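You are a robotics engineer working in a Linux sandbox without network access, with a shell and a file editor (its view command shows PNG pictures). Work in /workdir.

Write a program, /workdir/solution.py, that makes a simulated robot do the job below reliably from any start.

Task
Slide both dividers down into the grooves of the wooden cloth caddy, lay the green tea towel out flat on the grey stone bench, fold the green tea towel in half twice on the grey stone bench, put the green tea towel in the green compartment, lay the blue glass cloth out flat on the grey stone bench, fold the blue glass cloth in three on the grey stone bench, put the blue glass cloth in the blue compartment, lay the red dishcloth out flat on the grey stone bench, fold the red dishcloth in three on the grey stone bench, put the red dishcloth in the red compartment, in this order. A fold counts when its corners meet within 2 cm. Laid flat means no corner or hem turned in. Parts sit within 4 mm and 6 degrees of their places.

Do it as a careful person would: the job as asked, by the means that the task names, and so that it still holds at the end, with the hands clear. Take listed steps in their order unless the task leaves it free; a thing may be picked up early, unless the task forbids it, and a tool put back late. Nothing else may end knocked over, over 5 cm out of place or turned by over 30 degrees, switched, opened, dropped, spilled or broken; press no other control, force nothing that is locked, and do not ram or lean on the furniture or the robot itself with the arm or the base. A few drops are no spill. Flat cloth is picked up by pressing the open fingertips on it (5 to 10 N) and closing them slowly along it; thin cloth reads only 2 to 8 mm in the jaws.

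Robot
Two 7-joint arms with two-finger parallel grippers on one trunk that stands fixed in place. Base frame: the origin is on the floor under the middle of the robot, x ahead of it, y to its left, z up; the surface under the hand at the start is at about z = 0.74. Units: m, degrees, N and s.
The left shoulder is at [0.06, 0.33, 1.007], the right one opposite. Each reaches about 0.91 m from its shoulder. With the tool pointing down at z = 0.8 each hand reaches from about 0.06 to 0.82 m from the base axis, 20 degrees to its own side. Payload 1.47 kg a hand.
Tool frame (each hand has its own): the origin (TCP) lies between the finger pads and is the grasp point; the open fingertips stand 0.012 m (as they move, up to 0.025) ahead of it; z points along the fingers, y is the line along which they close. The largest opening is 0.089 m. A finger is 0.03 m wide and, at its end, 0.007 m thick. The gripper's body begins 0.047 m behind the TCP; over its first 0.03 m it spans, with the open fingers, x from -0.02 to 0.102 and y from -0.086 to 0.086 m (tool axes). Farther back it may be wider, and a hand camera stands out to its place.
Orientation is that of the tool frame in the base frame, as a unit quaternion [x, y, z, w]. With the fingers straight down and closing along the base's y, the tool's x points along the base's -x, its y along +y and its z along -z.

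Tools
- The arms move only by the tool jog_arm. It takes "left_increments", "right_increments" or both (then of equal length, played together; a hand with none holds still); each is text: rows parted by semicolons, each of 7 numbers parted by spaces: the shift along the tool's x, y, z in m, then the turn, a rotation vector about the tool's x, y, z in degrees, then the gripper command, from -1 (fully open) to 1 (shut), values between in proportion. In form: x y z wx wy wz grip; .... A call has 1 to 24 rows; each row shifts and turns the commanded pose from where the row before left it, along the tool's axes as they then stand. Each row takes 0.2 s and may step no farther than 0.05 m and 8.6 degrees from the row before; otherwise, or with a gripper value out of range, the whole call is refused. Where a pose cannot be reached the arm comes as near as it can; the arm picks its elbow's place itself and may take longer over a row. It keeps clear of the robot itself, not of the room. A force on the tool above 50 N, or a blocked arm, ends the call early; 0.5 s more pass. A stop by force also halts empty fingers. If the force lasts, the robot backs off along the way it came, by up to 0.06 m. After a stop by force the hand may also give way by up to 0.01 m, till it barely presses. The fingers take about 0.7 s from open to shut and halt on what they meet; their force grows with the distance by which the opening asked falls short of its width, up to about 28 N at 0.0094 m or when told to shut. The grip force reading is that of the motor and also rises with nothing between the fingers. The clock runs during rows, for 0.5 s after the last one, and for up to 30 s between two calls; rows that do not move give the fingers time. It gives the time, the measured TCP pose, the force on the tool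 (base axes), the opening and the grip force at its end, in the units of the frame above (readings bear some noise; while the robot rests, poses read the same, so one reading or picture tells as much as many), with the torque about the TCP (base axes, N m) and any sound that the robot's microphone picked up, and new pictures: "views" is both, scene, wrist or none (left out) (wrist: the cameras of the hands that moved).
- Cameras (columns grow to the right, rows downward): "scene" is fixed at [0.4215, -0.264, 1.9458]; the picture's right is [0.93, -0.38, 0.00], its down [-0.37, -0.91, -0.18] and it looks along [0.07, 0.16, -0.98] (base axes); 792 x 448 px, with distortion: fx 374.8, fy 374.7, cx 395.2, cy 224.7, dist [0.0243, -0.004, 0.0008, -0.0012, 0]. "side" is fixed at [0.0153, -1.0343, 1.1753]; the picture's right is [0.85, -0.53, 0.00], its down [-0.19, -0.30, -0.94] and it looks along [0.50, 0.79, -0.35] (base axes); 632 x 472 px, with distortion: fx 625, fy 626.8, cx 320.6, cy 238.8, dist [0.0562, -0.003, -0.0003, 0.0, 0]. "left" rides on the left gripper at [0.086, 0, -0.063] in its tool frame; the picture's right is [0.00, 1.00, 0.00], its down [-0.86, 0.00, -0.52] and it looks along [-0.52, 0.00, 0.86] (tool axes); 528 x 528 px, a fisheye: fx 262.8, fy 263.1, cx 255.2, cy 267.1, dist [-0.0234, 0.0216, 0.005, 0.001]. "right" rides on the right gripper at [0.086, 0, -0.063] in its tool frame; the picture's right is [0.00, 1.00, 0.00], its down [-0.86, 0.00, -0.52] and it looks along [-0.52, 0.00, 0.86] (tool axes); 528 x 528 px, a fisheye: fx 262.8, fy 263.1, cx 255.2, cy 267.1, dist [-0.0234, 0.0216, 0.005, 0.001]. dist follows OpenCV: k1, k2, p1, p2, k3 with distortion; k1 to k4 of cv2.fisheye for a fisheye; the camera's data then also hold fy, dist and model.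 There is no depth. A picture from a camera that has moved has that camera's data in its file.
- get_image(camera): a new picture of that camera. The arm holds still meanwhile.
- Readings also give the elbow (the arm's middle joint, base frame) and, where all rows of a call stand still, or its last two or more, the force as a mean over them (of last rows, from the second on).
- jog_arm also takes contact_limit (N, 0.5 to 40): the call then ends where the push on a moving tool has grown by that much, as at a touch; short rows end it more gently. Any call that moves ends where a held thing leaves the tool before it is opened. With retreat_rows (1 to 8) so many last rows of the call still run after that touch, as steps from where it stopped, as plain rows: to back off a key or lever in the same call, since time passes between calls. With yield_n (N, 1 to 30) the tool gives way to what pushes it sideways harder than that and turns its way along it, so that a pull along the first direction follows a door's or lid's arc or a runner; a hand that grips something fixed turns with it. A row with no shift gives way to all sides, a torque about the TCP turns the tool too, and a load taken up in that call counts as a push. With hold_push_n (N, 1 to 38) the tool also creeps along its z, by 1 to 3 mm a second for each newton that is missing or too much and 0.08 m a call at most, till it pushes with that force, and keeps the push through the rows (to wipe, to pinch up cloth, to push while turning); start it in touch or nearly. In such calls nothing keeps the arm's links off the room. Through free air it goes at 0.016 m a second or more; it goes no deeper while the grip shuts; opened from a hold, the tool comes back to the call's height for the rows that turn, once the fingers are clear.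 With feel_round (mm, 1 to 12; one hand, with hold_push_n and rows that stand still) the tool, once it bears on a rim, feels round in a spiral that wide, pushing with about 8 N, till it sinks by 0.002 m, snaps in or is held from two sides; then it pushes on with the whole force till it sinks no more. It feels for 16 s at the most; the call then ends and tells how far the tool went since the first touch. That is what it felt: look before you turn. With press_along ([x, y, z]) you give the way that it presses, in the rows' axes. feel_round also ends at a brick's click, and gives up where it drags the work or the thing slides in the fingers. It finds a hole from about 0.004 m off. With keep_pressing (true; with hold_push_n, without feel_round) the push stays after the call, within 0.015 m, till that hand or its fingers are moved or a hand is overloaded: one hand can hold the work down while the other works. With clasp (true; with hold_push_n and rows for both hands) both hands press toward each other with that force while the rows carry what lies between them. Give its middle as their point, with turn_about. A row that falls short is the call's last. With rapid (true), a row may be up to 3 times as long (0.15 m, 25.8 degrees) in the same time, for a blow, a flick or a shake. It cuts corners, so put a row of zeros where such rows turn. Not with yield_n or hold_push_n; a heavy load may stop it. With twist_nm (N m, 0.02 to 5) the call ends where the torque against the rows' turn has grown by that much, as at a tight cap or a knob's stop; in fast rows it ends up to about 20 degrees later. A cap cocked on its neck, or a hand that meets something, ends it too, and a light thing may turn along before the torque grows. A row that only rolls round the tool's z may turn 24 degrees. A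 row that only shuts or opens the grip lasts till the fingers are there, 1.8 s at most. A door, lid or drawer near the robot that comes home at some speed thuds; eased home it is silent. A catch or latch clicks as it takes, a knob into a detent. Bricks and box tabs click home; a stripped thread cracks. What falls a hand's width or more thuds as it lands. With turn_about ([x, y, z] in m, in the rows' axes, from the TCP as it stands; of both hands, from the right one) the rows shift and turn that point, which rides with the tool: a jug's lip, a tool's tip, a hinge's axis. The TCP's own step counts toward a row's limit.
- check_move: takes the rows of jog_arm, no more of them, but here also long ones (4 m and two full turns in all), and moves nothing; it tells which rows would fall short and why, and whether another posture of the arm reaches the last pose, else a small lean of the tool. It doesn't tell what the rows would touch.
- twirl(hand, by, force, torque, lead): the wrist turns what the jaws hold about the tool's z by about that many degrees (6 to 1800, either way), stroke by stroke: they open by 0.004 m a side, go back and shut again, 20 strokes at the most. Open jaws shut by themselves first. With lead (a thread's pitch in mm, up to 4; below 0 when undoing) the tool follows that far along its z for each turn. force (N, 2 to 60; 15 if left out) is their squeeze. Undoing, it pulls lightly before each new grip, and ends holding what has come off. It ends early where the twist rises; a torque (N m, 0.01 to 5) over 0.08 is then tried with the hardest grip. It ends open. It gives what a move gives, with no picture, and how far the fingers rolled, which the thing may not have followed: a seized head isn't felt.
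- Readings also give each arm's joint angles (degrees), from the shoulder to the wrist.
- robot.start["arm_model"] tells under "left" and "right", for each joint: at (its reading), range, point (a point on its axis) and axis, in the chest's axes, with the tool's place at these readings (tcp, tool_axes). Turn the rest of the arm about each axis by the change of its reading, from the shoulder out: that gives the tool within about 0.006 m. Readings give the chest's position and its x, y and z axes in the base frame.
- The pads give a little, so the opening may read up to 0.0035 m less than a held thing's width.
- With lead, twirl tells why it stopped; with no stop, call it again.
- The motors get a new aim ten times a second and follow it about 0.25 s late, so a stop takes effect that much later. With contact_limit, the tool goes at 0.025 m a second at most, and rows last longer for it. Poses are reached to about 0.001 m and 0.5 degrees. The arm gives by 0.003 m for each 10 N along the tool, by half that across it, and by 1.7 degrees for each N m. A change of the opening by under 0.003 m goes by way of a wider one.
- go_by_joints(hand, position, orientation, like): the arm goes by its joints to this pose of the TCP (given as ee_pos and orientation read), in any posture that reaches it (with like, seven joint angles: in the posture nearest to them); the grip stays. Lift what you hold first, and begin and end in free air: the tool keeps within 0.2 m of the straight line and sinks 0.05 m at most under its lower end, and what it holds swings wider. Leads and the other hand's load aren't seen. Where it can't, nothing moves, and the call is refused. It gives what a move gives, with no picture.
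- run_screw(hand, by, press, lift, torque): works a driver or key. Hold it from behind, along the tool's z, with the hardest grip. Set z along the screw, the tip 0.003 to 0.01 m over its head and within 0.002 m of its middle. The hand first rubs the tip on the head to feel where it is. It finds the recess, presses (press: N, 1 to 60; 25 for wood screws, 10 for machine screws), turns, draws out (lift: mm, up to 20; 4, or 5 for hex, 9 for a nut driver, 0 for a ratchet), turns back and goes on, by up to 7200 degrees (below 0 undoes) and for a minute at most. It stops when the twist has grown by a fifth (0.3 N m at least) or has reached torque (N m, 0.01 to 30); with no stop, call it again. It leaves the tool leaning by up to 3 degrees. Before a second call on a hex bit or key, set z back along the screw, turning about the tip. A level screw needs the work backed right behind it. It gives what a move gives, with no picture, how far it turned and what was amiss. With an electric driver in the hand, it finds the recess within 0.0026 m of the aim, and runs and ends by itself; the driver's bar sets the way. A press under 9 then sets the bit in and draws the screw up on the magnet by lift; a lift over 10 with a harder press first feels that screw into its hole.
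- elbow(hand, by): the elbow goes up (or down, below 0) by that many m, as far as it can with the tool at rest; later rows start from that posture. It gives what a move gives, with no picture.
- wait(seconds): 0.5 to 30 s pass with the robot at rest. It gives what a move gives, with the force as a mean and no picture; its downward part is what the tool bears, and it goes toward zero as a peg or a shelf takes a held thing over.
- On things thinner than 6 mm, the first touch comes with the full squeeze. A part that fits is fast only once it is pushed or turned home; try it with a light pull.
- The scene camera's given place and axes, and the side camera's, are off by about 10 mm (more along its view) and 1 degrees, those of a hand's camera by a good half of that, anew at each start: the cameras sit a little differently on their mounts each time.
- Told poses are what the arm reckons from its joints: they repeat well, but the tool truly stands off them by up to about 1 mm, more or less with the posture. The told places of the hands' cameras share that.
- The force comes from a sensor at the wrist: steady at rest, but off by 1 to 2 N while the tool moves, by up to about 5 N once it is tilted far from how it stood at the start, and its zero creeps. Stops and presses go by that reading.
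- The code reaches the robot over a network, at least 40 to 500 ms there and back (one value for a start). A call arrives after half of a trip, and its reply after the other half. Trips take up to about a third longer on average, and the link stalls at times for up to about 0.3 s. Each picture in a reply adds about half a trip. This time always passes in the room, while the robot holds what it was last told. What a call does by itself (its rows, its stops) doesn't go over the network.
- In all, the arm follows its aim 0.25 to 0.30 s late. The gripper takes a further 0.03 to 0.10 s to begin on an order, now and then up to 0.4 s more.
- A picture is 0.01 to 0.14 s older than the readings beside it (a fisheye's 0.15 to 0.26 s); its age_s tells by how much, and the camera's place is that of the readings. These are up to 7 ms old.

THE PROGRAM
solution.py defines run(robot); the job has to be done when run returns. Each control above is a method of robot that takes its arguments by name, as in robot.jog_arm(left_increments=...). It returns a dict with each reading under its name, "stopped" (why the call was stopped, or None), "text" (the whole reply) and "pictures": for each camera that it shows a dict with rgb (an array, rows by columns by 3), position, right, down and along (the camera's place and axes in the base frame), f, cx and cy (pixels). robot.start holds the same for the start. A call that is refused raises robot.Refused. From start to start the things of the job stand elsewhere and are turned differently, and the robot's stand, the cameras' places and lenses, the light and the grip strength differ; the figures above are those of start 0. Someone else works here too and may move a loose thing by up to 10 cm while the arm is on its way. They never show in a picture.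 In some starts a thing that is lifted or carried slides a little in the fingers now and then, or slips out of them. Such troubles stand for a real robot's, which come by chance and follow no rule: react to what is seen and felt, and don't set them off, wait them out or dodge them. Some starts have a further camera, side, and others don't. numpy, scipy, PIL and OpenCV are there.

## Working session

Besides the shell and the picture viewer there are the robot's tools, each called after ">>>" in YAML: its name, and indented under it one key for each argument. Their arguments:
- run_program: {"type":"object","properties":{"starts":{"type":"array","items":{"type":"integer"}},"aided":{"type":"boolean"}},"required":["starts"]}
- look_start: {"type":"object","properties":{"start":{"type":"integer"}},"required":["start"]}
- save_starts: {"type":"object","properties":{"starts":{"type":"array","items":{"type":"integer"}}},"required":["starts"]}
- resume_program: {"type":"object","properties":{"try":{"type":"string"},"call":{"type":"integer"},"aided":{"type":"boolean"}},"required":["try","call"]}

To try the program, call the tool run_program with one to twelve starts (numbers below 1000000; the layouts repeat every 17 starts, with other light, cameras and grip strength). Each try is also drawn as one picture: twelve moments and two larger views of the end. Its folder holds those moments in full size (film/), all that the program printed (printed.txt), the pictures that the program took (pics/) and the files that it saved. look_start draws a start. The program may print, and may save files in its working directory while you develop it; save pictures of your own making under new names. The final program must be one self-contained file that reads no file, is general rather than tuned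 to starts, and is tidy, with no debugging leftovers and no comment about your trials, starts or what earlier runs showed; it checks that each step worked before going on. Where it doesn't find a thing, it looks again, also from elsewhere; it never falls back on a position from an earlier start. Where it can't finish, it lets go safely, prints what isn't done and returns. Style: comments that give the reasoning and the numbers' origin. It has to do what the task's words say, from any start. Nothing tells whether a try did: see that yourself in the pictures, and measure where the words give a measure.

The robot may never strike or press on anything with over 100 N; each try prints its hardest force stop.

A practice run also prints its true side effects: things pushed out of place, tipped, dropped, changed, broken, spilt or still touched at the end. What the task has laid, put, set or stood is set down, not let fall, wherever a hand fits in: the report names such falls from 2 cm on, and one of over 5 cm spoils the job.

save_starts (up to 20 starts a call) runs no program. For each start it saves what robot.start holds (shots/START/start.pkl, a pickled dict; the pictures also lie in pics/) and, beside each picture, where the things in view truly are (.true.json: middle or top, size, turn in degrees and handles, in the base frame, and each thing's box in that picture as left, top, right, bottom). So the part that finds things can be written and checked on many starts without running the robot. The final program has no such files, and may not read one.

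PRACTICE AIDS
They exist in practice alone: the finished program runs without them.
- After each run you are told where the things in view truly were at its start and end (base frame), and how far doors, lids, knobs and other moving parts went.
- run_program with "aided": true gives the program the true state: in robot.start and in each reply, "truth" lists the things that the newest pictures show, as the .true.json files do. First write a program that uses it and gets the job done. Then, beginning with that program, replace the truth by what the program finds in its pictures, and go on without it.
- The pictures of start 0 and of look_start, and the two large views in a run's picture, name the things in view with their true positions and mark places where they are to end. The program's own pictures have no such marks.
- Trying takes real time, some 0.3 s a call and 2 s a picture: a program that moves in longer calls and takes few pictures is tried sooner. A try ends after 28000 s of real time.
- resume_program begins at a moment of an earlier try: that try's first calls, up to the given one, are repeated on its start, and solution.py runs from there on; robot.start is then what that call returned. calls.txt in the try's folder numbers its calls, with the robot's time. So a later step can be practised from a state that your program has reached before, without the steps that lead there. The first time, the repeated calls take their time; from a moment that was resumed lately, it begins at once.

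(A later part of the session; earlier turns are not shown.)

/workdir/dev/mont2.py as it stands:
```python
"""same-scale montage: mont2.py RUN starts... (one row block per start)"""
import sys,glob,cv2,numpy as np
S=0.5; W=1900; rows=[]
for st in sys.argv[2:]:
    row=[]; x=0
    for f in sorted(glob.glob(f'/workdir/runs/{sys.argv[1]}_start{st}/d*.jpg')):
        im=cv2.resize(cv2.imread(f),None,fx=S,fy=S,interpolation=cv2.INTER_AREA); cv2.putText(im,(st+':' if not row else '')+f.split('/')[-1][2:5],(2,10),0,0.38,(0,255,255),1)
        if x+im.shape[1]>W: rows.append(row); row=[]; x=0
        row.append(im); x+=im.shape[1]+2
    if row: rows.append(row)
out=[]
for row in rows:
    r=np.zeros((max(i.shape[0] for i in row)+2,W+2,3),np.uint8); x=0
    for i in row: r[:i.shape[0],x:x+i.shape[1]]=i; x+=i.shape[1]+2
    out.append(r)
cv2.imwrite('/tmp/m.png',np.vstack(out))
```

```bash
cd /workdir/dev; sed -n 60,230p src/c_caddy.py
```

```text
        return np.stack([np.where(f, 1.0, -0.5 * (beyond < 0.02)) for f in floors] + [rim], axis=-1)

    def search(low, high, cell, yaws):
        grid = Grid(low, high, CADDY_FLOOR, cell)
        floor, rim = view.sample(grid.points), view.sample(at(grid.xy, CADDY_RIM))
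        layers = np.stack([tint(floor, c) > 0.14 for c in COMPARTMENTS] + [woodiness(rim) > 0.12], axis=-1)
        return best_match(grid, layers, template, yaws, 0.28)

    if near is None:
        frame, _ = search((0.1, -0.9), (1.0, 0.9), 0.01, np.arange(0, 360, 5))
    else:
        frame, _ = search(near.centre - 0.42, near.centre + 0.42, 0.01, near.yaw + np.arange(-40, 41, 5))
    frame, score = search(frame.centre - 0.3, frame.centre + 0.3, 0.004, frame.yaw + np.arange(-5, 6, 1))
    DEV.log("spot caddy", frame.centre, frame.yaw, round(score, 2))  #DEV
    return frame if score > 0.22 else None


def lining_edges(view, caddy, reach, colours, walls):
    """Where the edges of the coloured floors show, looked for within reach of where caddy puts them.
    walls: v of the dividers that stand in it. Gives the model's points and normals, and the pixels."""
    steps = np.linspace(-reach, reach, 41)
    eye, found = caddy.to_own(view.position), []
    for colour in colours:
        middle, width = COMPARTMENTS[colour]
        half = np.array([LINING_HALF_LENGTH, width / 2 - LINING_INSET])
        sides = [(np.array([0, middle]) + n * half + across(n) * t, n)
                 for n in np.array([[1.0, 0], [-1, 0], [0, 1], [0, -1]])
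                 for t in np.arange(0.015 - abs(across(n) @ half), abs(across(n) @ half) - 0.014, 0.006)]
        uv, normal = (np.array(a) for a in zip(*sides))
        # The line of sight has to leave by the open top without crossing a wall or a divider.
        at_rim = uv + (eye - uv) * (CADDY_RIM - CADDY_FLOOR) / (view.position[2] - CADDY_FLOOR)
        keep = (np.abs(at_rim) < CADDY_HALF - CADDY_WALL - 0.003).all(axis=1)
        for v in walls:
            keep &= (at_rim[:, 1] - v) * np.sign(uv[:, 1] - v) > 0.007
        keep &= view.sees(at(caddy.to_base(uv), CADDY_FLOOR))
        if not keep.any():
            continue
        uv, normal = uv[keep], normal[keep]
        profile = view.sample(at(caddy.to_base(uv[:, None] + steps[:, None] * normal[:, None]), CADDY_FLOOR))
        inner, outer = profile[:, :6].mean(axis=1), profile[:, -6:].mean(axis=1)
        keep = (tint(inner, colour) > 0.14) & (tint(outer, colour) < 0.1)
        if keep.sum() < 5:
            continue
        # The share of floor colour in each sample, blind to how brightly the wood is lit.
        wood = unit(np.median(outer[keep], axis=0))
        own = inner - np.outer(inner @ wood, wood)
        share = np.einsum("nsc,nc->ns", profile, own) / ((own ** 2).sum(axis=1)[:, None] + 1e-6)
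        offset = (np.clip(2 * share - 0.5, 0, 1).mean(axis=1) - 0.5) * (2 * reach * 41 / 40)
        pixels = view.pixels(at(caddy.to_base(uv + offset[:, None] * normal), CADDY_FLOOR))
        found.append(np.hstack([uv, normal, pixels])[keep])
    found = np.vstack(found) if found else np.zeros((0, 6))
    return found[:, :2], found[:, 2:4], found[:, 4:]


def fit_caddy(pictures, caddy, mount, free, colours=tuple(COMPARTMENTS), walls=()):
    """Fit the floors' edges in pictures of one camera. free names what may change: "caddy", "mount".
    Gives both, or None where the edges do not fit."""
    # The mounts are off by some 5 to 10 mm and 0.5 to 1 degree; a tight prior holds a part fixed.
    spread = np.r_[np.array([0.05, 0.05, 10]) * (1 if "caddy" in free else 1e-5),
                   np.repeat([0.006, 0.6], 3) * (1 if "mount" in free else 1e-4)]
    first = np.r_[caddy.centre, caddy.yaw, mount]

    def misses(z):
        x, out = first + z * spread, []
        for picture, (uv, normal, seen) in zip(pictures, edges):
            view, frame = View(picture, x[3:]), Frame(*x[:3])
            a, b = (view.pixels(at(frame.to_base(p), CADDY_FLOOR)) for p in (uv, uv + 0.002 * normal[:, ::-1]))
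            along = (b - a) / (np.linalg.norm(b - a, axis=1, keepdims=True) + 1e-9)
            out.append((seen - a)[:, 0] * along[:, 1] - (seen - a)[:, 1] * along[:, 0])
        return np.concatenate(out + [0.2 * z])

    z = np.zeros(9)
    for reach in (0.016, 0.009, 0.006, 0.006):
        x = first + z * spread
        edges = [lining_edges(View(p, x[3:]), Frame(*x[:3]), reach, colours, walls) for p in pictures]
        normals = np.abs(np.vstack([e[1] for e in edges]))
        if normals.sum(axis=0).min() < 6:
            return None
        z = least_squares(misses, z, loss="soft_l1", f_scale=0.3, max_nfev=25).x
    x = first + z * spread
    DEV.log("fit caddy", x, "n", normals.sum(axis=0), "median miss", np.median(np.abs(misses(z))).round(3))  #DEV
    return (Frame(*x[:3]), x[3:]) if np.median(np.abs(misses(z))) < 0.6 else None


# ---------------------------------------------------------------- the dividers and the bench

DIVIDER_HALF_LENGTH = 0.1445
DIVIDER_HEIGHT = 0.045
DIVIDER_TOP = BENCH_Z + 0.049  # as it stands in its tray
TRAY_HALF = np.array([0.165, 0.05])
BENCH_DEPTH = 0.564


def spot_tray(view, caddy, near=None):
    """The pink tray, on the right hand's half of the bench, to about 1 cm; None if it is not in the picture."""
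    def template(uv):
        beyond = (np.abs(uv) - TRAY_HALF).max(axis=-1)
        return np.where(beyond < 0, 1.0, -1.0 * (beyond < 0.03))

    low, high = ((0.1, -1.0), (1.0, 0.0)) if near is None else (near.centre - 0.35, near.centre + 0.35)
    grid = Grid(low, high, BENCH_Z + 0.01, 0.006)
    r, g, b = np.moveaxis(view.sample(grid.points), -1, 0)
    # Pink has more red and more blue than green; stone, wood and the red cloth lack the one or the other.
    pink = (r > 1.2 * g) & (r < 1.95 * g) & (b > 0.92 * g) & (r > 1.08 * b) & (r > 35)
    pink &= (np.abs(caddy.to_own(grid.xy)) > CADDY_HALF).any(axis=-1)
    frame, score = best_match(grid, pink, template, np.arange(0, 180, 3), 0.21)
    DEV.log("spot tray", frame.centre, frame.yaw, round(score, 2))  #DEV
    return frame if score > 0.3 else None


def fit_divider(view, guess, top):
    """The bright top edge of an upright divider, within 12 mm of guess and seen from above, or None."""
    frame = guess
    for reach in (0.012, 0.004):
        u, v = np.arange(-0.18, 0.1801, 0.0005), np.arange(-0.02, 0.0201, 0.00025)
        uv = np.stack(np.meshgrid(u, v, indexing="ij"), axis=-1)
        white = view.sample(at(frame.to_base(uv), top)).min(axis=-1)
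        smooth = ndimage.gaussian_filter(white, (6, 4))
        # A 5 mm edge stands out against what lies 6 mm (24 samples) to either side.
        ridge = smooth - np.maximum(np.roll(smooth, 24, axis=1), np.roll(smooth, -24, axis=1))
        rows = np.flatnonzero(np.abs(u) < 0.125)[::10]
        peaks = np.where(np.abs(v) < reach, ridge[rows], -np.inf).argmax(axis=1)
        if np.median(ridge[rows, peaks] / (smooth[rows, peaks] + 5)) < 0.15:
            return None
        middles = []
        for row, peak in zip(rows, peaks):
            band = slice(peak - 20, peak + 21)
            above = np.clip((smooth[row, band] - smooth[row, peak]) / max(ridge[row, peak], 1) + 0.6, 0, 0.3)
            middles.append(v[band] @ above / above.sum())
        slope, offset = least_squares(lambda x: x[0] * u[rows] + x[1] - middles, [0, np.median(middles)],
                                      loss="soft_l1", f_scale=2e-4).x
        line = ndimage.map_coordinates(white, [np.arange(len(u)), (slope * u + offset - v[0]) / 0.00025],
                                       order=1, mode="nearest")
        # Whatever is darker than the white edge counts alike, so that only its own ends stand out.
        level = np.median(line[rows])
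        rise = ndimage.gaussian_filter1d(np.maximum(line / level, 0.72), 3, order=1)
        shifts = np.arange(-0.03, 0.03, 0.0002)
        ends = np.interp(shifts - DIVIDER_HALF_LENGTH, u, rise) - np.interp(shifts + DIVIDER_HALF_LENGTH, u, rise)
        shift = shifts[ends.argmax()]
        frame = Frame(*frame.to_base([shift, offset + slope * shift]), frame.yaw + np.degrees(np.arctan(slope)))
    DEV.log("fit divider", frame.centre, round(frame.yaw, 2), "ends", u[:140][rise[:140].argmax()], u[-140:][rise[-140:].argmin()])  #DEV
    return frame


def bench_limits(across_view, end_view):
    """x of the bench's front edge and of the wall behind it, from a view across the bench, and y of
    the wall at its left end, from a view toward that."""
    grid = Grid((0.12, -0.1), (1.05, 0.8), BENCH_Z, 0.003)
    x, y = grid.xy[:, 0, 0], grid.xy[0, :, 1]

    def profile(view, where, axis):
        """The typical colour along one axis of the bench; the median passes over what lies on it."""
        hidden = np.repeat(~(view.sees(grid.points) & where)[..., None], 3, axis=-1)
        line = np.ma.median(np.ma.masked_array(view.sample(grid.points) + 3, hidden), axis=axis)
        known = np.flatnonzero((~hidden[..., 0]).sum(axis=axis) > 15)
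        return np.array([np.interp(np.arange(len(line)), known, line.data[known, c]) for c in range(3)])

    def wall_foot(r, g, b):
        """A wall's foot is a dark crease, beyond which the hue turns from greenish to bluish."""
        return 2 * ndimage.gaussian_filter1d(np.log(g), 3, order=2) + ndimage.gaussian_filter1d(np.log(b / g), 3, order=1)

    along_x = profile(across_view, (y < 0.3)[None, :], 1)
    front = x[np.where((x > 0.18) & (x < 0.45), ndimage.gaussian_filter1d(along_x[1], 1.5, order=1), -np.inf).argmax()]
    back = x[np.where(np.abs(x - front - BENCH_DEPTH) < 0.03, wall_foot(*along_x), -np.inf).argmax()]
    along_y = profile(end_view, ((x > front + 0.02) & (x < back - 0.02))[:, None], 0)
    left = y[np.where(y > 0.42, wall_foot(*along_y), -np.inf).argmax()]
    return float(front + 0.006), float(back - 0.012), float(left - 0.012)  # less the width of the blur
```

```bash
cd /workdir/dev; cat st.sh; for s in 74 76 80; do echo "=== $s"; ./st.sh 027 $s "STATE|ONE|TWO|SPAN|SWEEP|LAYERS|RESULT|WHITE|TROUBLE|NO ROOM" 170; done
```

```text
#!/bin/bash
# st.sh RUN START [pattern]
grep -E "${3:-STATE|ONE|TWO|SPAN|STROKE|RESULT|TROUBLE|Error}" /workdir/runs/$1_start$2/log.txt | sed -E 's/np.float64//g; s/array//g; s/  +/ /g' | uniq | cut -c1-${4:-150}
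=== 74
STATE layout 6 red
ONE right [0.4321 0.2541] 0.84
ONE right [0.675 0.1183] 0.92
STATE 114 red t454 fill 0.35 true 0.35
TWO 2.26 [(([0.5301, 0.306 ]), (0.8), (0.41)), (([0.5917, 0.0867]), (0.74), (0.3))] turn -16 body -1.0 over False
SPAN 0.248
STATE 132 red t624 fill 0.59 true 0.56
TWO 2.59 [(([0.7113, 0.1748]), (0.87), (0.21)), (([0.5275, 0.0187]), (0.76), (0.61))] turn 50 body 1.0 over False
SPAN 0.191
STATE 150 red t749 fill 0.83 true 0.8 short [0, 74, 19, 2] blunt [1, 1, 4, 0] 
SWEEP none [0.5433 0.0025] [0.532 0.187]
SWEEP r 74 {'blade': 0, 'lift': 0.001} pitch -10 F 2.8 anchor [ 0.9 -0.9 0.1] True
STATE 160 red t828 fill 0.83 true 0.81 short [26, 3, 30, 37] blunt [12, 1, 1, 1] 
SWEEP r 30 {'blade': 90, 'lift': 0.001} pitch 0 F 3.8 anchor [-1.2 0.5 5. ] False
STATE 168 red t889 fill 0.87 true 0.85 short [14, 3, 8, 46] blunt [9, 1, 11, 0] 
SWEEP l 46 {'blade': 90, 'lift': 0.001} pitch 0 F 2.8 anchor [1.5 0.7 3.2] False
STATE 176 red t959 fill 0.89 true 0.86 short [15, 30, -2, -3] blunt [1, 27, 1, 2] 
SWEEP l 41 {'blade': 0, 'lift': 0.001} pitch 0 F 3.2 anchor [1.5 2. 3.1] False
STATE 186 red t1040 fill 0.90 true 0.87 short [0, 7, 38, -2] blunt [1, 1, 6, 1] 
SWEEP l 38 {'blade': 0, 'lift': 0.0026} pitch 20 F 0.3 anchor [-0.5 -0.4 4.5] False
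STATE 200 red t1120 fill 1.01 true 0.98 short [-1, -6, 10, 4] blunt [1, 3, 2, 0] FLAT
RESULT 209 before [244, 236, 11, 6] z [0, 1, 7, 6] len [239, 238, 241, 237] {'zgap': 0.045} C [[125, 121], [114, -123], [-126, -119], [-120, 117]]
RESULT 221 fold79x238 [75, 78, 10, 12] z [17, 11, 5, 2] len [73, 257, 81, 248] excess [1, 20] fill 1.05 {'more': 0.01, 'top': 0.045} C [[43, 125], [32, -115], [-47, -123]
RESULT 234 slid [72, 76, 9, 13] z [16, 11, 4, 0] len [80, 253, 83, 250] {'gap': 0.052, 'over': 0.026, 'back': 0.03, 'how': 'D'} C [[35, 125], [38, -113], [-38, -126], [-3
LAYERS 3 try 0 52 1 {'r': (11.2, 1)}
LAYERS 3 try 1 52 1 {'r': (11.2, 0)}
LAYERS 3 try 2 52 1 {'r': (13.2, 0)}
LAYERS 3 try 3 52 1 {'r': (4.8, 0)}
LAYERS 3 try 4 52 1 {'r': (5.2, 0)}
WHITE 923 [[-72, -36], [106, 48]]
RESULT 286 stowed [58, 54, 8, -88] z [5, 0, 0, 0] {'gap': 0.052, 'over': 0.026, 'back': 0.03, 'how': 'D', 'hump': 1} C [[-74, 34], [116, 26], [27, -26], [-67, -25]] 0.795
=== 76
STATE layout 8 blue
ONE right [0.4517 0.2568] 0.41
ONE right [0.6694 0.1841] 0.21
STATE 113 blue t530 fill 0.33 true 0.44
TWO 3.24 [(([0.3609, 0.3347]), (0.86), (1.0)), (([0.319 , 0.1924]), (0.89), (0.96))] turn 16 body -1.0 over False
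SPAN 0.193
STATE 128 blue t651 fill 0.99 true 0.99 short [-2, 0, 2, 13] blunt [3, 3, 1, 1] 
SWEEP l 13 {'blade': 90, 'lift': 0.0026} pitch 0 F 2.4 anchor [0.4 1.4 4.7] False
STATE 138 blue t694 fill 1.00 true 0.99 short [-1, 1, 1, 0] blunt [3, 3, 1, 1] FLAT
RESULT 138 before [241, 243, 5, 7] z [0, 4, 0, 0] len [238, 239, 242, 236] {'zgap': 0.045} C [[126, 117], [116, -127], [-127, -123], [-115, 123]]
RESULT 148 fold80x239 [93, 95, 4, 5] z [3, 4, 0, 0] len [97, 242, 98, 245] excess [21, 9] fill 1.25 {'more': 0, 'top': 0.045} C [[51, 119], [41, -127], [-54, -128], [-42,
RESULT 159 slid [94, 94, 6, 3] z [3, 4, 0, 0] len [94, 242, 99, 242] {'gap': 0.052, 'over': 0.012, 'back': 0, 'how': 'D'} C [[44, 122], [46, -125], [-48, -129], [-50, 115
LAYERS 3 try 0 52 0 {'r': (2.4, 0)}
LAYERS 3 try 1 52 1 {'r': (8.9, 0)}
WHITE 1024 [[-120, -28], [92, 50]]
RESULT 181 stowed [68, 51, -50, -72] z [41, 0, 0, 1] {'gap': 0.052, 'over': 0.012, 'back': 0, 'how': 'D', 'hump': 1} C [[-82, 54], [65, 49], [-6, -4], [-130, -15]] 0.787
ONE anywhere [ 0.531 -0.2372]
STATE 220 blue t1498 fill 0.33 true 0.32
TWO 1.8 [(([0.3197, 0.3091]), (0.83), (0.0)), (([0.4565, 0.0934]), (0.63), (0.1))] turn -32 body -1.0 over False
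SPAN 0.236
STATE 240 blue t1805 fill 0.63 true 0.62
TWO 3.39 [(([0.7061, 0.2126]), (0.95), (0.85)), (([0.526 , 0.0634]), (0.8), (0.81))] turn 50 body 1.0 over False
SPAN 0.19
STATE 255 blue t1930 fill 0.97 true 0.95 short [4, 5, 9, 3] blunt [4, 3, 1, 4] FLAT
RESULT 255 before [236, 235, 8, 11] z [2, 7, 8, 0] len [232, 241, 231, 238] {'zgap': 0.045} C [[-122, 124], [115, 114], [117, -121], [-123, -112]]
RESULT 267 fold80x239 [82, 94, 7, 6] z [0, 25, 4, 1] len [91, 244, 69, 249] excess [9, 11] fill 1.05 {'more': 0, 'top': 0.045} C [[-54, 116], [28, 116], [53, -116], [-41,
RESULT 278 slid [80, 93, 4, 9] z [0, 25, 4, 1] len [87, 244, 73, 244] {'gap': 0.04, 'over': 0.026, 'back': 0.03, 'how': 'D'} C [[-50, 116], [30, 115], [45, -119], [-48, -
LAYERS 3 try 0 40 1 {'r': (4.3, 1)}
LAYERS 3 try 1 40 0 {'r': (4.0, 0)}
LAYERS 3 try 2 40 1 {'r': (4.3, 0)}
LAYERS 3 try 3 40 1 {'r': (11.5, 1)}
LAYERS 3 try 4 40 1 {'r': (6.5, 0)}
WHITE 783 [[-72, -40], [108, 50]]
RESULT 327 stowed [50, 83, 18, 10] z [1, 20, 0, 0] {'gap': 0.04, 'over': 0.026, 'back': 0.03, 'how': 'D', 'hump': 1} C [[-81, -12], [-62, 38], [84, 52], [73, -31]] 0.785
=== 80
STATE layout 12 blue
ONE right [0.5224 0.1636] 0.65
ONE right [0.6175 0.2446] 0.7
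STATE 115 blue t461 fill 0.24 true 0.28
ONE left [0.3864 0.2369] 0.83
STATE 130 blue t574 fill 0.46 true 0.44
TWO 2.27 [(([0.5945, 0.2462]), (0.58), (0.01)), (([0.5115, 0.0872]), (0.84), (0.7))] turn 28 body 1.0 over False
SPAN 0.132
STATE 150 blue t860 fill 0.81 true 0.78 short [1, 21, 61, 15] blunt [2, 2, 1, 2] 
SWEEP l 62 {'blade': 90, 'lift': 0.001} pitch 0 F 2.5 anchor [-0.8 1.4 5. ] False
STATE 160 blue t957 fill 0.81 true 0.79 short [22, 50, -1, 0] blunt [1, 25, 2, 1] 
NO ROOM 16 23 -0.001 {'l': (([0.3615, 0.0745, 0.7732]), 161, ([19., -7.])), 'r': (([0.4814, 0.1061, 0.7705]), 251, ([0., 0.]))}
SWEEP l 50 {'blade': 90, 'lift': 0.0017} pitch 0 F 1.2 anchor [-0.3 0. 4.6] False
STATE 167 blue t1021 fill 0.96 true 0.94 short [2, -1, 4, 1] blunt [1, 10, 2, 1] 
SWEEP l 15 {'blade': 0, 'lift': 0.001} pitch 0 F 1.2 anchor [-0.6 0.5 4.7] False
STATE 174 blue t1060 fill 0.99 true 0.96 short [4, -1, -4, 9] blunt [1, 1, 5, 3] FLAT
RESULT 174 before [233, 242, 11, 14] z [3, 0, 0, 0] len [236, 237, 237, 237] {'zgap': 0.045} C [[99, -139], [137, 98], [-101, 145], [-130, -96]]
RESULT 184 fold80x239 [65, 97, 16, 13] z [8, 0, 0, 0] len [82, 254, 90, 247] excess [16, 19] fill 1.13 {'more': 0, 'top': 0.07} C [[13, -127], [64, 111], [-30, 138], [-49
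RESULT 195 slid [67, 97, 16, 12] z [5, 0, 0, 0] len [75, 254, 93, 243] {'gap': 0.052, 'over': 0.012, 'back': 0, 'how': 'D'} C [[26, -126], [51, 117], [-45, 133], [-40, -1
LAYERS 3 try 0 52 1 {'r': (2.4, 0)}
LAYERS 3 try 1 52 1 {'r': (10.9, 1)}
WHITE 1322 [[-106, -46], [116, 46]]
RESULT 221 stowed [65, 101, 75, 15] z [2, 0, 4, 0] {'gap': 0.052, 'over': 0.012, 'back': 0, 'how': 'D', 'hump': 1} C [[123, 29], [-90, 47], [-105, -54], [48, -36]] 0.777
ONE anywhere [ 0.4413 -0.3165]
STATE 261 blue t1959 fill 0.31 true 0.29
TWO 1.98 [(([0.347 , 0.1978]), (0.56), (0.28)), (([0.4784, 0.0752]), (0.8), (0.38))] turn -47 body -1.0 over False
SPAN 0.166
STATE 286 blue t2245 fill 0.52 true 0.51
```

```bash
cd /workdir/dev; python3 mont2.py 027 74 76 80 82 84
```

```text
(no output)
```

View /tmp/m.png

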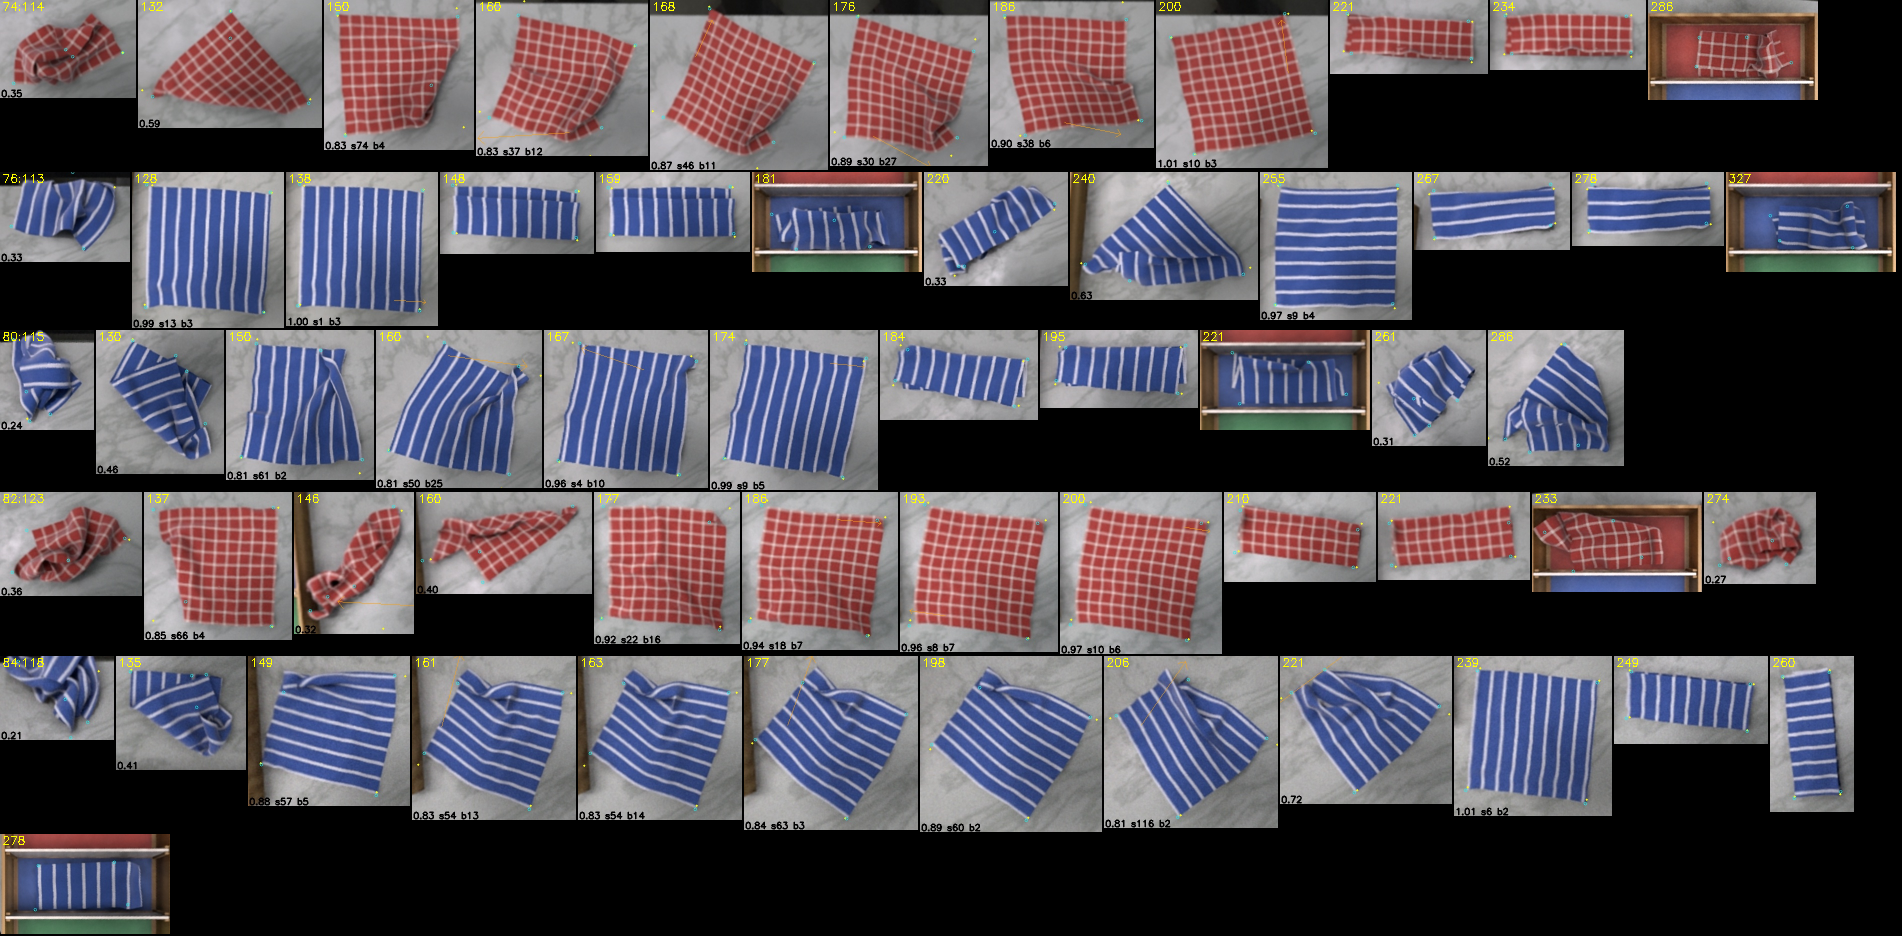

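```bash
cd /workdir/dev; for s in 82 84; do echo "=== $s"; ./st.sh 027 $s "SWEEP|LAYERS|RESULT|WHITE|TROUBLE" 130; done;  for s in 75 77 83; do echo "=== $s"; ./st.sh 027 $s "STATE|ONE|TWO|SPAN|SWEEP|LAYERS|RESULT|HANG|WHITE|TROUBLE" 150; done; python3 mont2.py 027 75 77 83
```

```text
=== 82
SWEEP r 66 {'blade': 0, 'lift': 0.001} pitch -10 F 3.0 anchor [ 1.3 -2.6 -0.2] True
SWEEP l 24 {'blade': 0, 'lift': 0.0026} pitch 0 F 0.8 anchor [-0.1 0.3 4.3] False
SWEEP r 18 {'blade': 90, 'lift': 0.001} pitch 0 F 3.9 anchor [-0.5 -1.6 4.5] False
SWEEP l 11 {'blade': 90, 'lift': 0.0017} pitch 0 F 1.9 anchor [0.3 1.3 4.6] False
RESULT 200 before [235, 235, 8, 2] z [1, 18, 0, 0] len [225, 233, 237, 239] {'zgap': 0.034} C [[-134, -108], [-97, 124], [137, 95]
RESULT 210 fold79x238 [86, 76, 1, 2] z [0, 1, 2, 3] len [91, 238, 88, 241] excess [15, 5] fill 1.15 {'more': 0, 'top': 0.07} C [[-
RESULT 221 slid [84, 67, 2, 1] z [0, 4, 4, 2] len [92, 240, 100, 238] {'gap': 0.052, 'over': 0.012, 'back': 0, 'how': 'D'} C [[-28
LAYERS 3 try 0 52 0 {'r': (10.5, 1)}
WHITE 1315 [[-138, -46], [90, 44]]
RESULT 233 stowed [82, 87, -43, -41] z [4, 45, 0, 0] {'gap': 0.052, 'over': 0.012, 'back': 0, 'how': 'D', 'hump': 0} C [[-8, -43],
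=== 84
SWEEP r 57 {'blade': 90, 'lift': 0.0017} pitch 0 F 1.7 anchor [-1.2 0.1 5. ] False
TROUBLE there is no room for that move
SWEEP r 54 {'blade': 0, 'lift': 0.0017} pitch 0 F 1.8 anchor [-0.8 0. 1.3] True
SWEEP none [0.4128 0.0178] [0.29 0.1172]
TROUBLE there is no room for that move
SWEEP r 60 {'blade': 90, 'lift': 0.0017} pitch 4 F 1.5 anchor [-4.6 1. 3.6] True
SWEEP r 90 {'blade': 0, 'lift': 0.0017} pitch -10 F 3.1 anchor [-0.5 -0.2 4.9] False
RESULT 239 before [240, 241, 4, 1] z [0, 2, 2, 4] len [238, 238, 241, 241] {'zgap': 0.045} C [[139, 105], [112, -134], [-127, -111
RESULT 249 fold80x239 [94, 94, 4, 0] z [0, 1, 0, 5] len [95, 237, 93, 249] excess [18, 11] fill 1.21 {'more': 0, 'top': 0.057} C [
RESULT 260 slid [94, 93, 4, 0] z [0, 1, 0, 5] len [239, 91, 249, 94] {'gap': 0.04, 'over': 0.026, 'back': 0} C [[127, -35], [-116,
LAYERS 3 try 0 40 1 {'r': (6.7, 0)}
WHITE 1191 [[-98, -42], [112, 48]]
RESULT 278 stowed [88, 86, 10, -23] z [0, 0, 0, 1] {'gap': 0.04, 'over': 0.026, 'back': 0, 'hump': 1} C [[-99, 52], [86, 41], [58,
=== 75
STATE layout 7 green
ONE right [0.4657 0.3547] 0.84
ONE right [0.2506 0.1393] 0.91
STATE 113 green t453 fill 0.26 true 0.26
ONE left [0.636 0.309] 0.61
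STATE 129 green t555 fill 0.38 true 0.37
TWO 1.42 [(([0.5239, 0.3621]), (0.19), (0.08)), (([0.5059, 0.244 ]), (0.78), (0.51))] turn 9 body 1.0 over False
SPAN 0.217
STATE 145 green t698 fill 0.98 true 0.98 short [16, 33, -5, -3] blunt [2, 3, 2, 3] 
SWEEP l 33 {'blade': 0, 'lift': 0.0026} pitch -14 F 1.0 anchor [-0.3 -0.4 5.2] False
STATE 153 green t750 fill 0.99 true 0.99 short [16, 5, -4, -3] blunt [1, 0, 2, 3] 
SWEEP r 16 {'blade': 0, 'lift': 0.0026} pitch -28 F 1.5 anchor [-3.1 0.3 6.1] False
STATE 168 green t831 fill 0.99 true 0.99 short [6, 8, -4, -2] blunt [0, 1, 3, 5] FLAT
RESULT 168 before [276, 271, 395, 390, 481, 476] z [0, 0, 0, 3] len [381, 270, 380, 269] C [[211, 115], [178, -159], [-210, -117], [-182, 153]]
HANG [[-8, -137, -181], [-13, 137, -174], [9, 140, -181], [9, -133, -179]] [[0.0, 0.0], [13.0, 9.0]]
RESULT 182 fold192x270 [274, 275, 12, 5, 277, 273] z [0, 0, 0, 0] len [187, 273, 188, 273] excess [-2, 13] fill 1.0 {'drag': 0.04, 'lean': 0} C [[114,
RESULT 189 before [275, 275, 12, 5, 277, 274] z [0, 0, 0, 0] len [273, 185, 274, 186] {'gap': 0.04} C [[140, -97], [-135, -102], [-137, -97], [138, -8
LAYERS 2 try 0 40 1 {'l': (6.7, 0), 'r': (4.0, 20)}
HANG [[-3, 110, -75], [-6, 66, -120], [-2, 56, -139], [-21, 88, -106]] [[17.0, 1.0], [16.0, 20.0]]
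RESULT 206 fold135x192 [44, 45, 34, 43, 77, 20] z [0, 0, 0, 6] len [188, 211, 126, 195] excess [41, 26] fill 1.17 {'hump': 1, 'drag': 0.04, 'lean': 35
TROUBLE the fold came out crooked
STATE 212 green t1436 fill 0.29 true 0.29
TWO 1.44 [(([0.5935, 0.1115]), (0.52), (0.41)), (([0.4309, 0.045 ]), (0.51), (0.3))] turn 68 body -1.0 over False
SPAN 0.113
STATE 233 green t1879 fill 0.28 true 0.29
ONE left [0.7095 0.3535] 0.69
STATE 247 green t2027 fill 0.41 true 0.42
=== 77
STATE layout 9 green
ONE right [0.491 0.2807] 0.06
ONE right [0.4376 0.3513] 0.83
STATE 110 green t444 fill 0.16 true 0.17
ONE left [0.7457 0.233 ] 0.86
STATE 121 green t524 fill 0.45 true 0.44
TWO 1.89 [(([0.595 , 0.3792]), (0.61), (0.47)), (([0.5146, 0.2113]), (0.54), (0.25))] turn 26 body 1.0 over False
SPAN 0.316
STATE 133 green t620 fill 0.92 true 0.9 short [14, 4, 1, 49] blunt [15, 1, 1, 14] 
SWEEP r 49 {'blade': 90, 'lift': 0.001} pitch 0 F 3.2 anchor [-0.7 -0.7 4.8] False
STATE 146 green t681 fill 0.93 true 0.92 short [11, 1, 40, 19] blunt [0, 1, 1, 5] 
SWEEP r 40 {'blade': 0, 'lift': 0.0026} pitch 0 F 0.4 anchor [-0.9 -4.6 1.8] True
STATE 155 green t744 fill 0.52 true 0.52
TWO 2.39 [(([0.4728, 0.2686]), (0.89), (0.02)), (([ 0.5191, -0.1026]), (0.84), (0.45))] turn -7 body -1.0 over False
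SPAN 0.351
STATE 170 green t940 fill 0.59 true 0.61
TWO 1.46 [(([0.6795, 0.4081]), (0.81), (0.33)), (([0.496 , 0.0921]), (0.02), (0.0))] turn 30 body 1.0 over False
SPAN 0.327
STATE 187 green t1210 fill 0.85 true 0.84 short [16, 47, 1, 38] blunt [7, 0, 0, 2] 
SWEEP r 47 {'blade': 0, 'lift': 0.0017} pitch -37 F 2.6 anchor [-1.6 0. 5.3] False
STATE 200 green t1410 fill 0.84 true 0.83 short [19, 41, 9, 40] blunt [1, 0, 3, 3] 
SWEEP r 41 {'blade': 90, 'lift': 0.001} pitch 0 F 3.1 anchor [ 2.8 -1.8 3. ] False
STATE 207 green t1470 fill 0.81 true 0.81 short [17, 42, 11, -29] blunt [43, 1, 1, 2] 
SWEEP r 64 {'blade': 90, 'lift': 0.0026} pitch 0 F 2.4 anchor [-0.7 -1.7 5. ] False
STATE 219 green t1561 fill 0.84 true 0.84 short [0, 44, 9, 48] blunt [1, 1, 0, 1] 
TWO 2.85 [(([0.5606, 0.3864]), (0.8), (0.76)), (([ 0.579 , -0.0035]), (0.87), (0.21))] turn -3 body -1.0 over False
SPAN 0.339
STATE 231 green t1808 fill 0.78 true 0.78 short [0, 72, 9, 51] blunt [1, 6, 1, 5] 
SWEEP l 72 {'blade': 0, 'lift': 0.0017} pitch 7 F 2.3 anchor [0.9 0.6 0.1] True
STATE 238 green t1872 fill 0.76 true 0.76 short [31, 57, 16, 42] blunt [3, 8, 2, 4] 
SWEEP l 31 {'blade': 90, 'lift': 0.0026} pitch 0 F 2.1 anchor [-0.6 -0.4 4.4] False
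STATE 245 green t1915 fill 0.80 true 0.79 short [0, 70, 10, 48] blunt [4, 7, 2, 7] 
SWEEP l 70 {'blade': 90, 'lift': 0.001} pitch 11 F 6.1 anchor [0.2 0. 1. ] True
STATE 258 green t1984 fill 0.83 true 0.82 short [0, 65, 11, 28] blunt [2, 6, 2, 1] 
TROUBLE there is no room for that move
STATE 270 green t2044 fill 0.86 true 0.85 short [-5, 51, 10, 17] blunt [11, 2, 1, 3] 
=== 83
STATE layout 15 green
ONE right [0.5096 0.1696] 0.44
ONE right [0.4623 0.236 ] 0.81
STATE 111 green t428 fill 0.25 true 0.25
ONE left [0.7232 0.3333] 0.79
STATE 125 green t540 fill 0.31 true 0.31
TWO 2.11 [(([0.6718, 0.2816]), (0.72), (0.55)), (([0.6569, 0.1606]), (0.76), (0.37))] turn 7 body 1.0 over False
SPAN 0.214
STATE 142 green t715 fill 0.82 true 0.82 short [17, 26, 75, 3] blunt [1, 1, 2, 9] 
SWEEP r 75 {'blade': 0, 'lift': 0.001} pitch -19 F 3.9 anchor [-3.7 -0.3 1.9] True
STATE 149 green t768 fill 0.93 true 0.93 short [6, 12, 31, 0] blunt [3, 1, 1, 2] 
SWEEP r 31 {'blade': 90, 'lift': 0.0017} pitch 0 F 3.0 anchor [-1.4 0.1 4.6] False
STATE 156 green t830 fill 0.97 true 0.97 short [7, 9, 13, 1] blunt [2, 1, 3, 0] 
SWEEP l 13 {'blade': 90, 'lift': 0.0017} pitch 0 F 2.7 anchor [ 0.9 -0.5 5.1] False
STATE 165 green t878 fill 0.99 true 0.99 short [9, 4, 0, 3] blunt [4, 0, 3, 0] FLAT
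RESULT 173 before [271, 272, 385, 394, 480, 470] z [1, 2, 8, 1] len [381, 271, 376, 266] C [[200, 144], [203, -127], [-191, -134], [-185, 138]]
HANG [[1, -143, -179], [-21, 124, -178], [12, 139, -168], [12, -129, -167]] [[0.0, -0.0], [5.0, 2.0]]
RESULT 188 fold192x270 [271, 277, 26, 43, 290, 262] z [0, 0, 0, 0] len [185, 283, 190, 274] excess [4, 16] fill 1.01 {'drag': 0.04, 'lean': 0} C [[102
RESULT 196 before [271, 275, 26, 41, 289, 261] z [0, 0, 0, 0] len [270, 188, 287, 189] {'gap': 0.04} C [[-133, 111], [138, 98], [151, 59], [-123, 87]]
LAYERS 2 try 0 40 0 {'l': (2.4, 0), 'r': (2.4, 20)}
LAYERS 2 try 1 40 1 {'l': (4.1, 0), 'r': (2.7, 20)}
LAYERS 2 try 2 40 0 {'r': (11.9, 21)}
LAYERS 2 try 3 40 0 {'r': (11.9, 20)}
LAYERS 2 try 4 40 0 {'r': (2.4, 20)}
TROUBLE the fingers did not catch all layers
STATE 234 green t1999 fill 0.49 true 0.49
TWO 3.07 [(([0.4746, 0.1389]), (0.84), (0.9)), (([ 0.4581, -0.0525]), (0.87), (0.86))] turn 5 body 1.0 over False
SPAN 0.142
STATE 246 green t2160 fill 0.50 true 0.51
```

View /tmp/m.png

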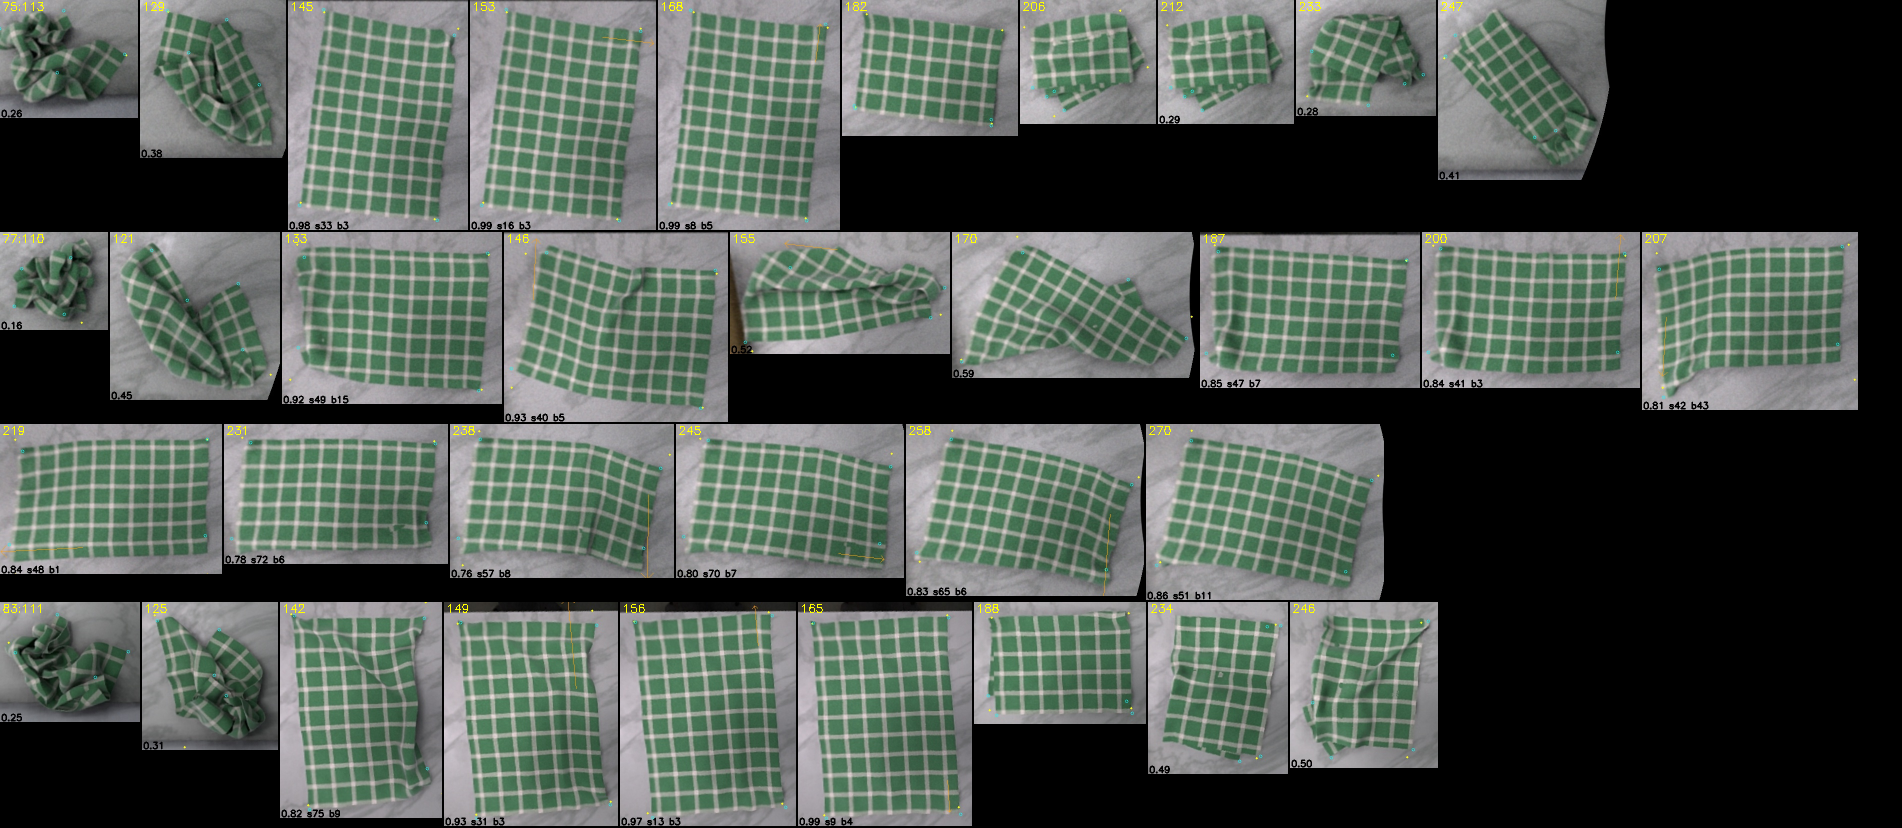

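```bash
cd /workdir/dev; ls ../runs/027_start76/film/; python3 - <<'E'
import cv2,glob,numpy as np
fs=sorted(glob.glob('/workdir/runs/027_start76/film/*'))
a=cv2.imread(fs[0]); b=cv2.imread('/workdir/start0/pics/000_side.png'); c=cv2.imread(glob.glob('/workdir/shots/8/pics/*scene*.png')[0])
print(a.shape,b.shape,c.shape)
H=640
ims=[cv2.resize(i,(int(i.shape[1]*H/i.shape[0]),H)) for i in (a,c[100:448,150:560])]
cv2.imwrite('/tmp/m.png',np.hstack(ims))
E
```

```text
00_0s.png
01_35s.png
02_62s.png
03_94s.png
04_122s.png
05_180s.png
06_231s.png
07_332s.png
08_412s.png
09_575s.png
10_679s.png
11_763s.png
(400, 640, 3) (472, 632, 3) (448, 792, 3)
```

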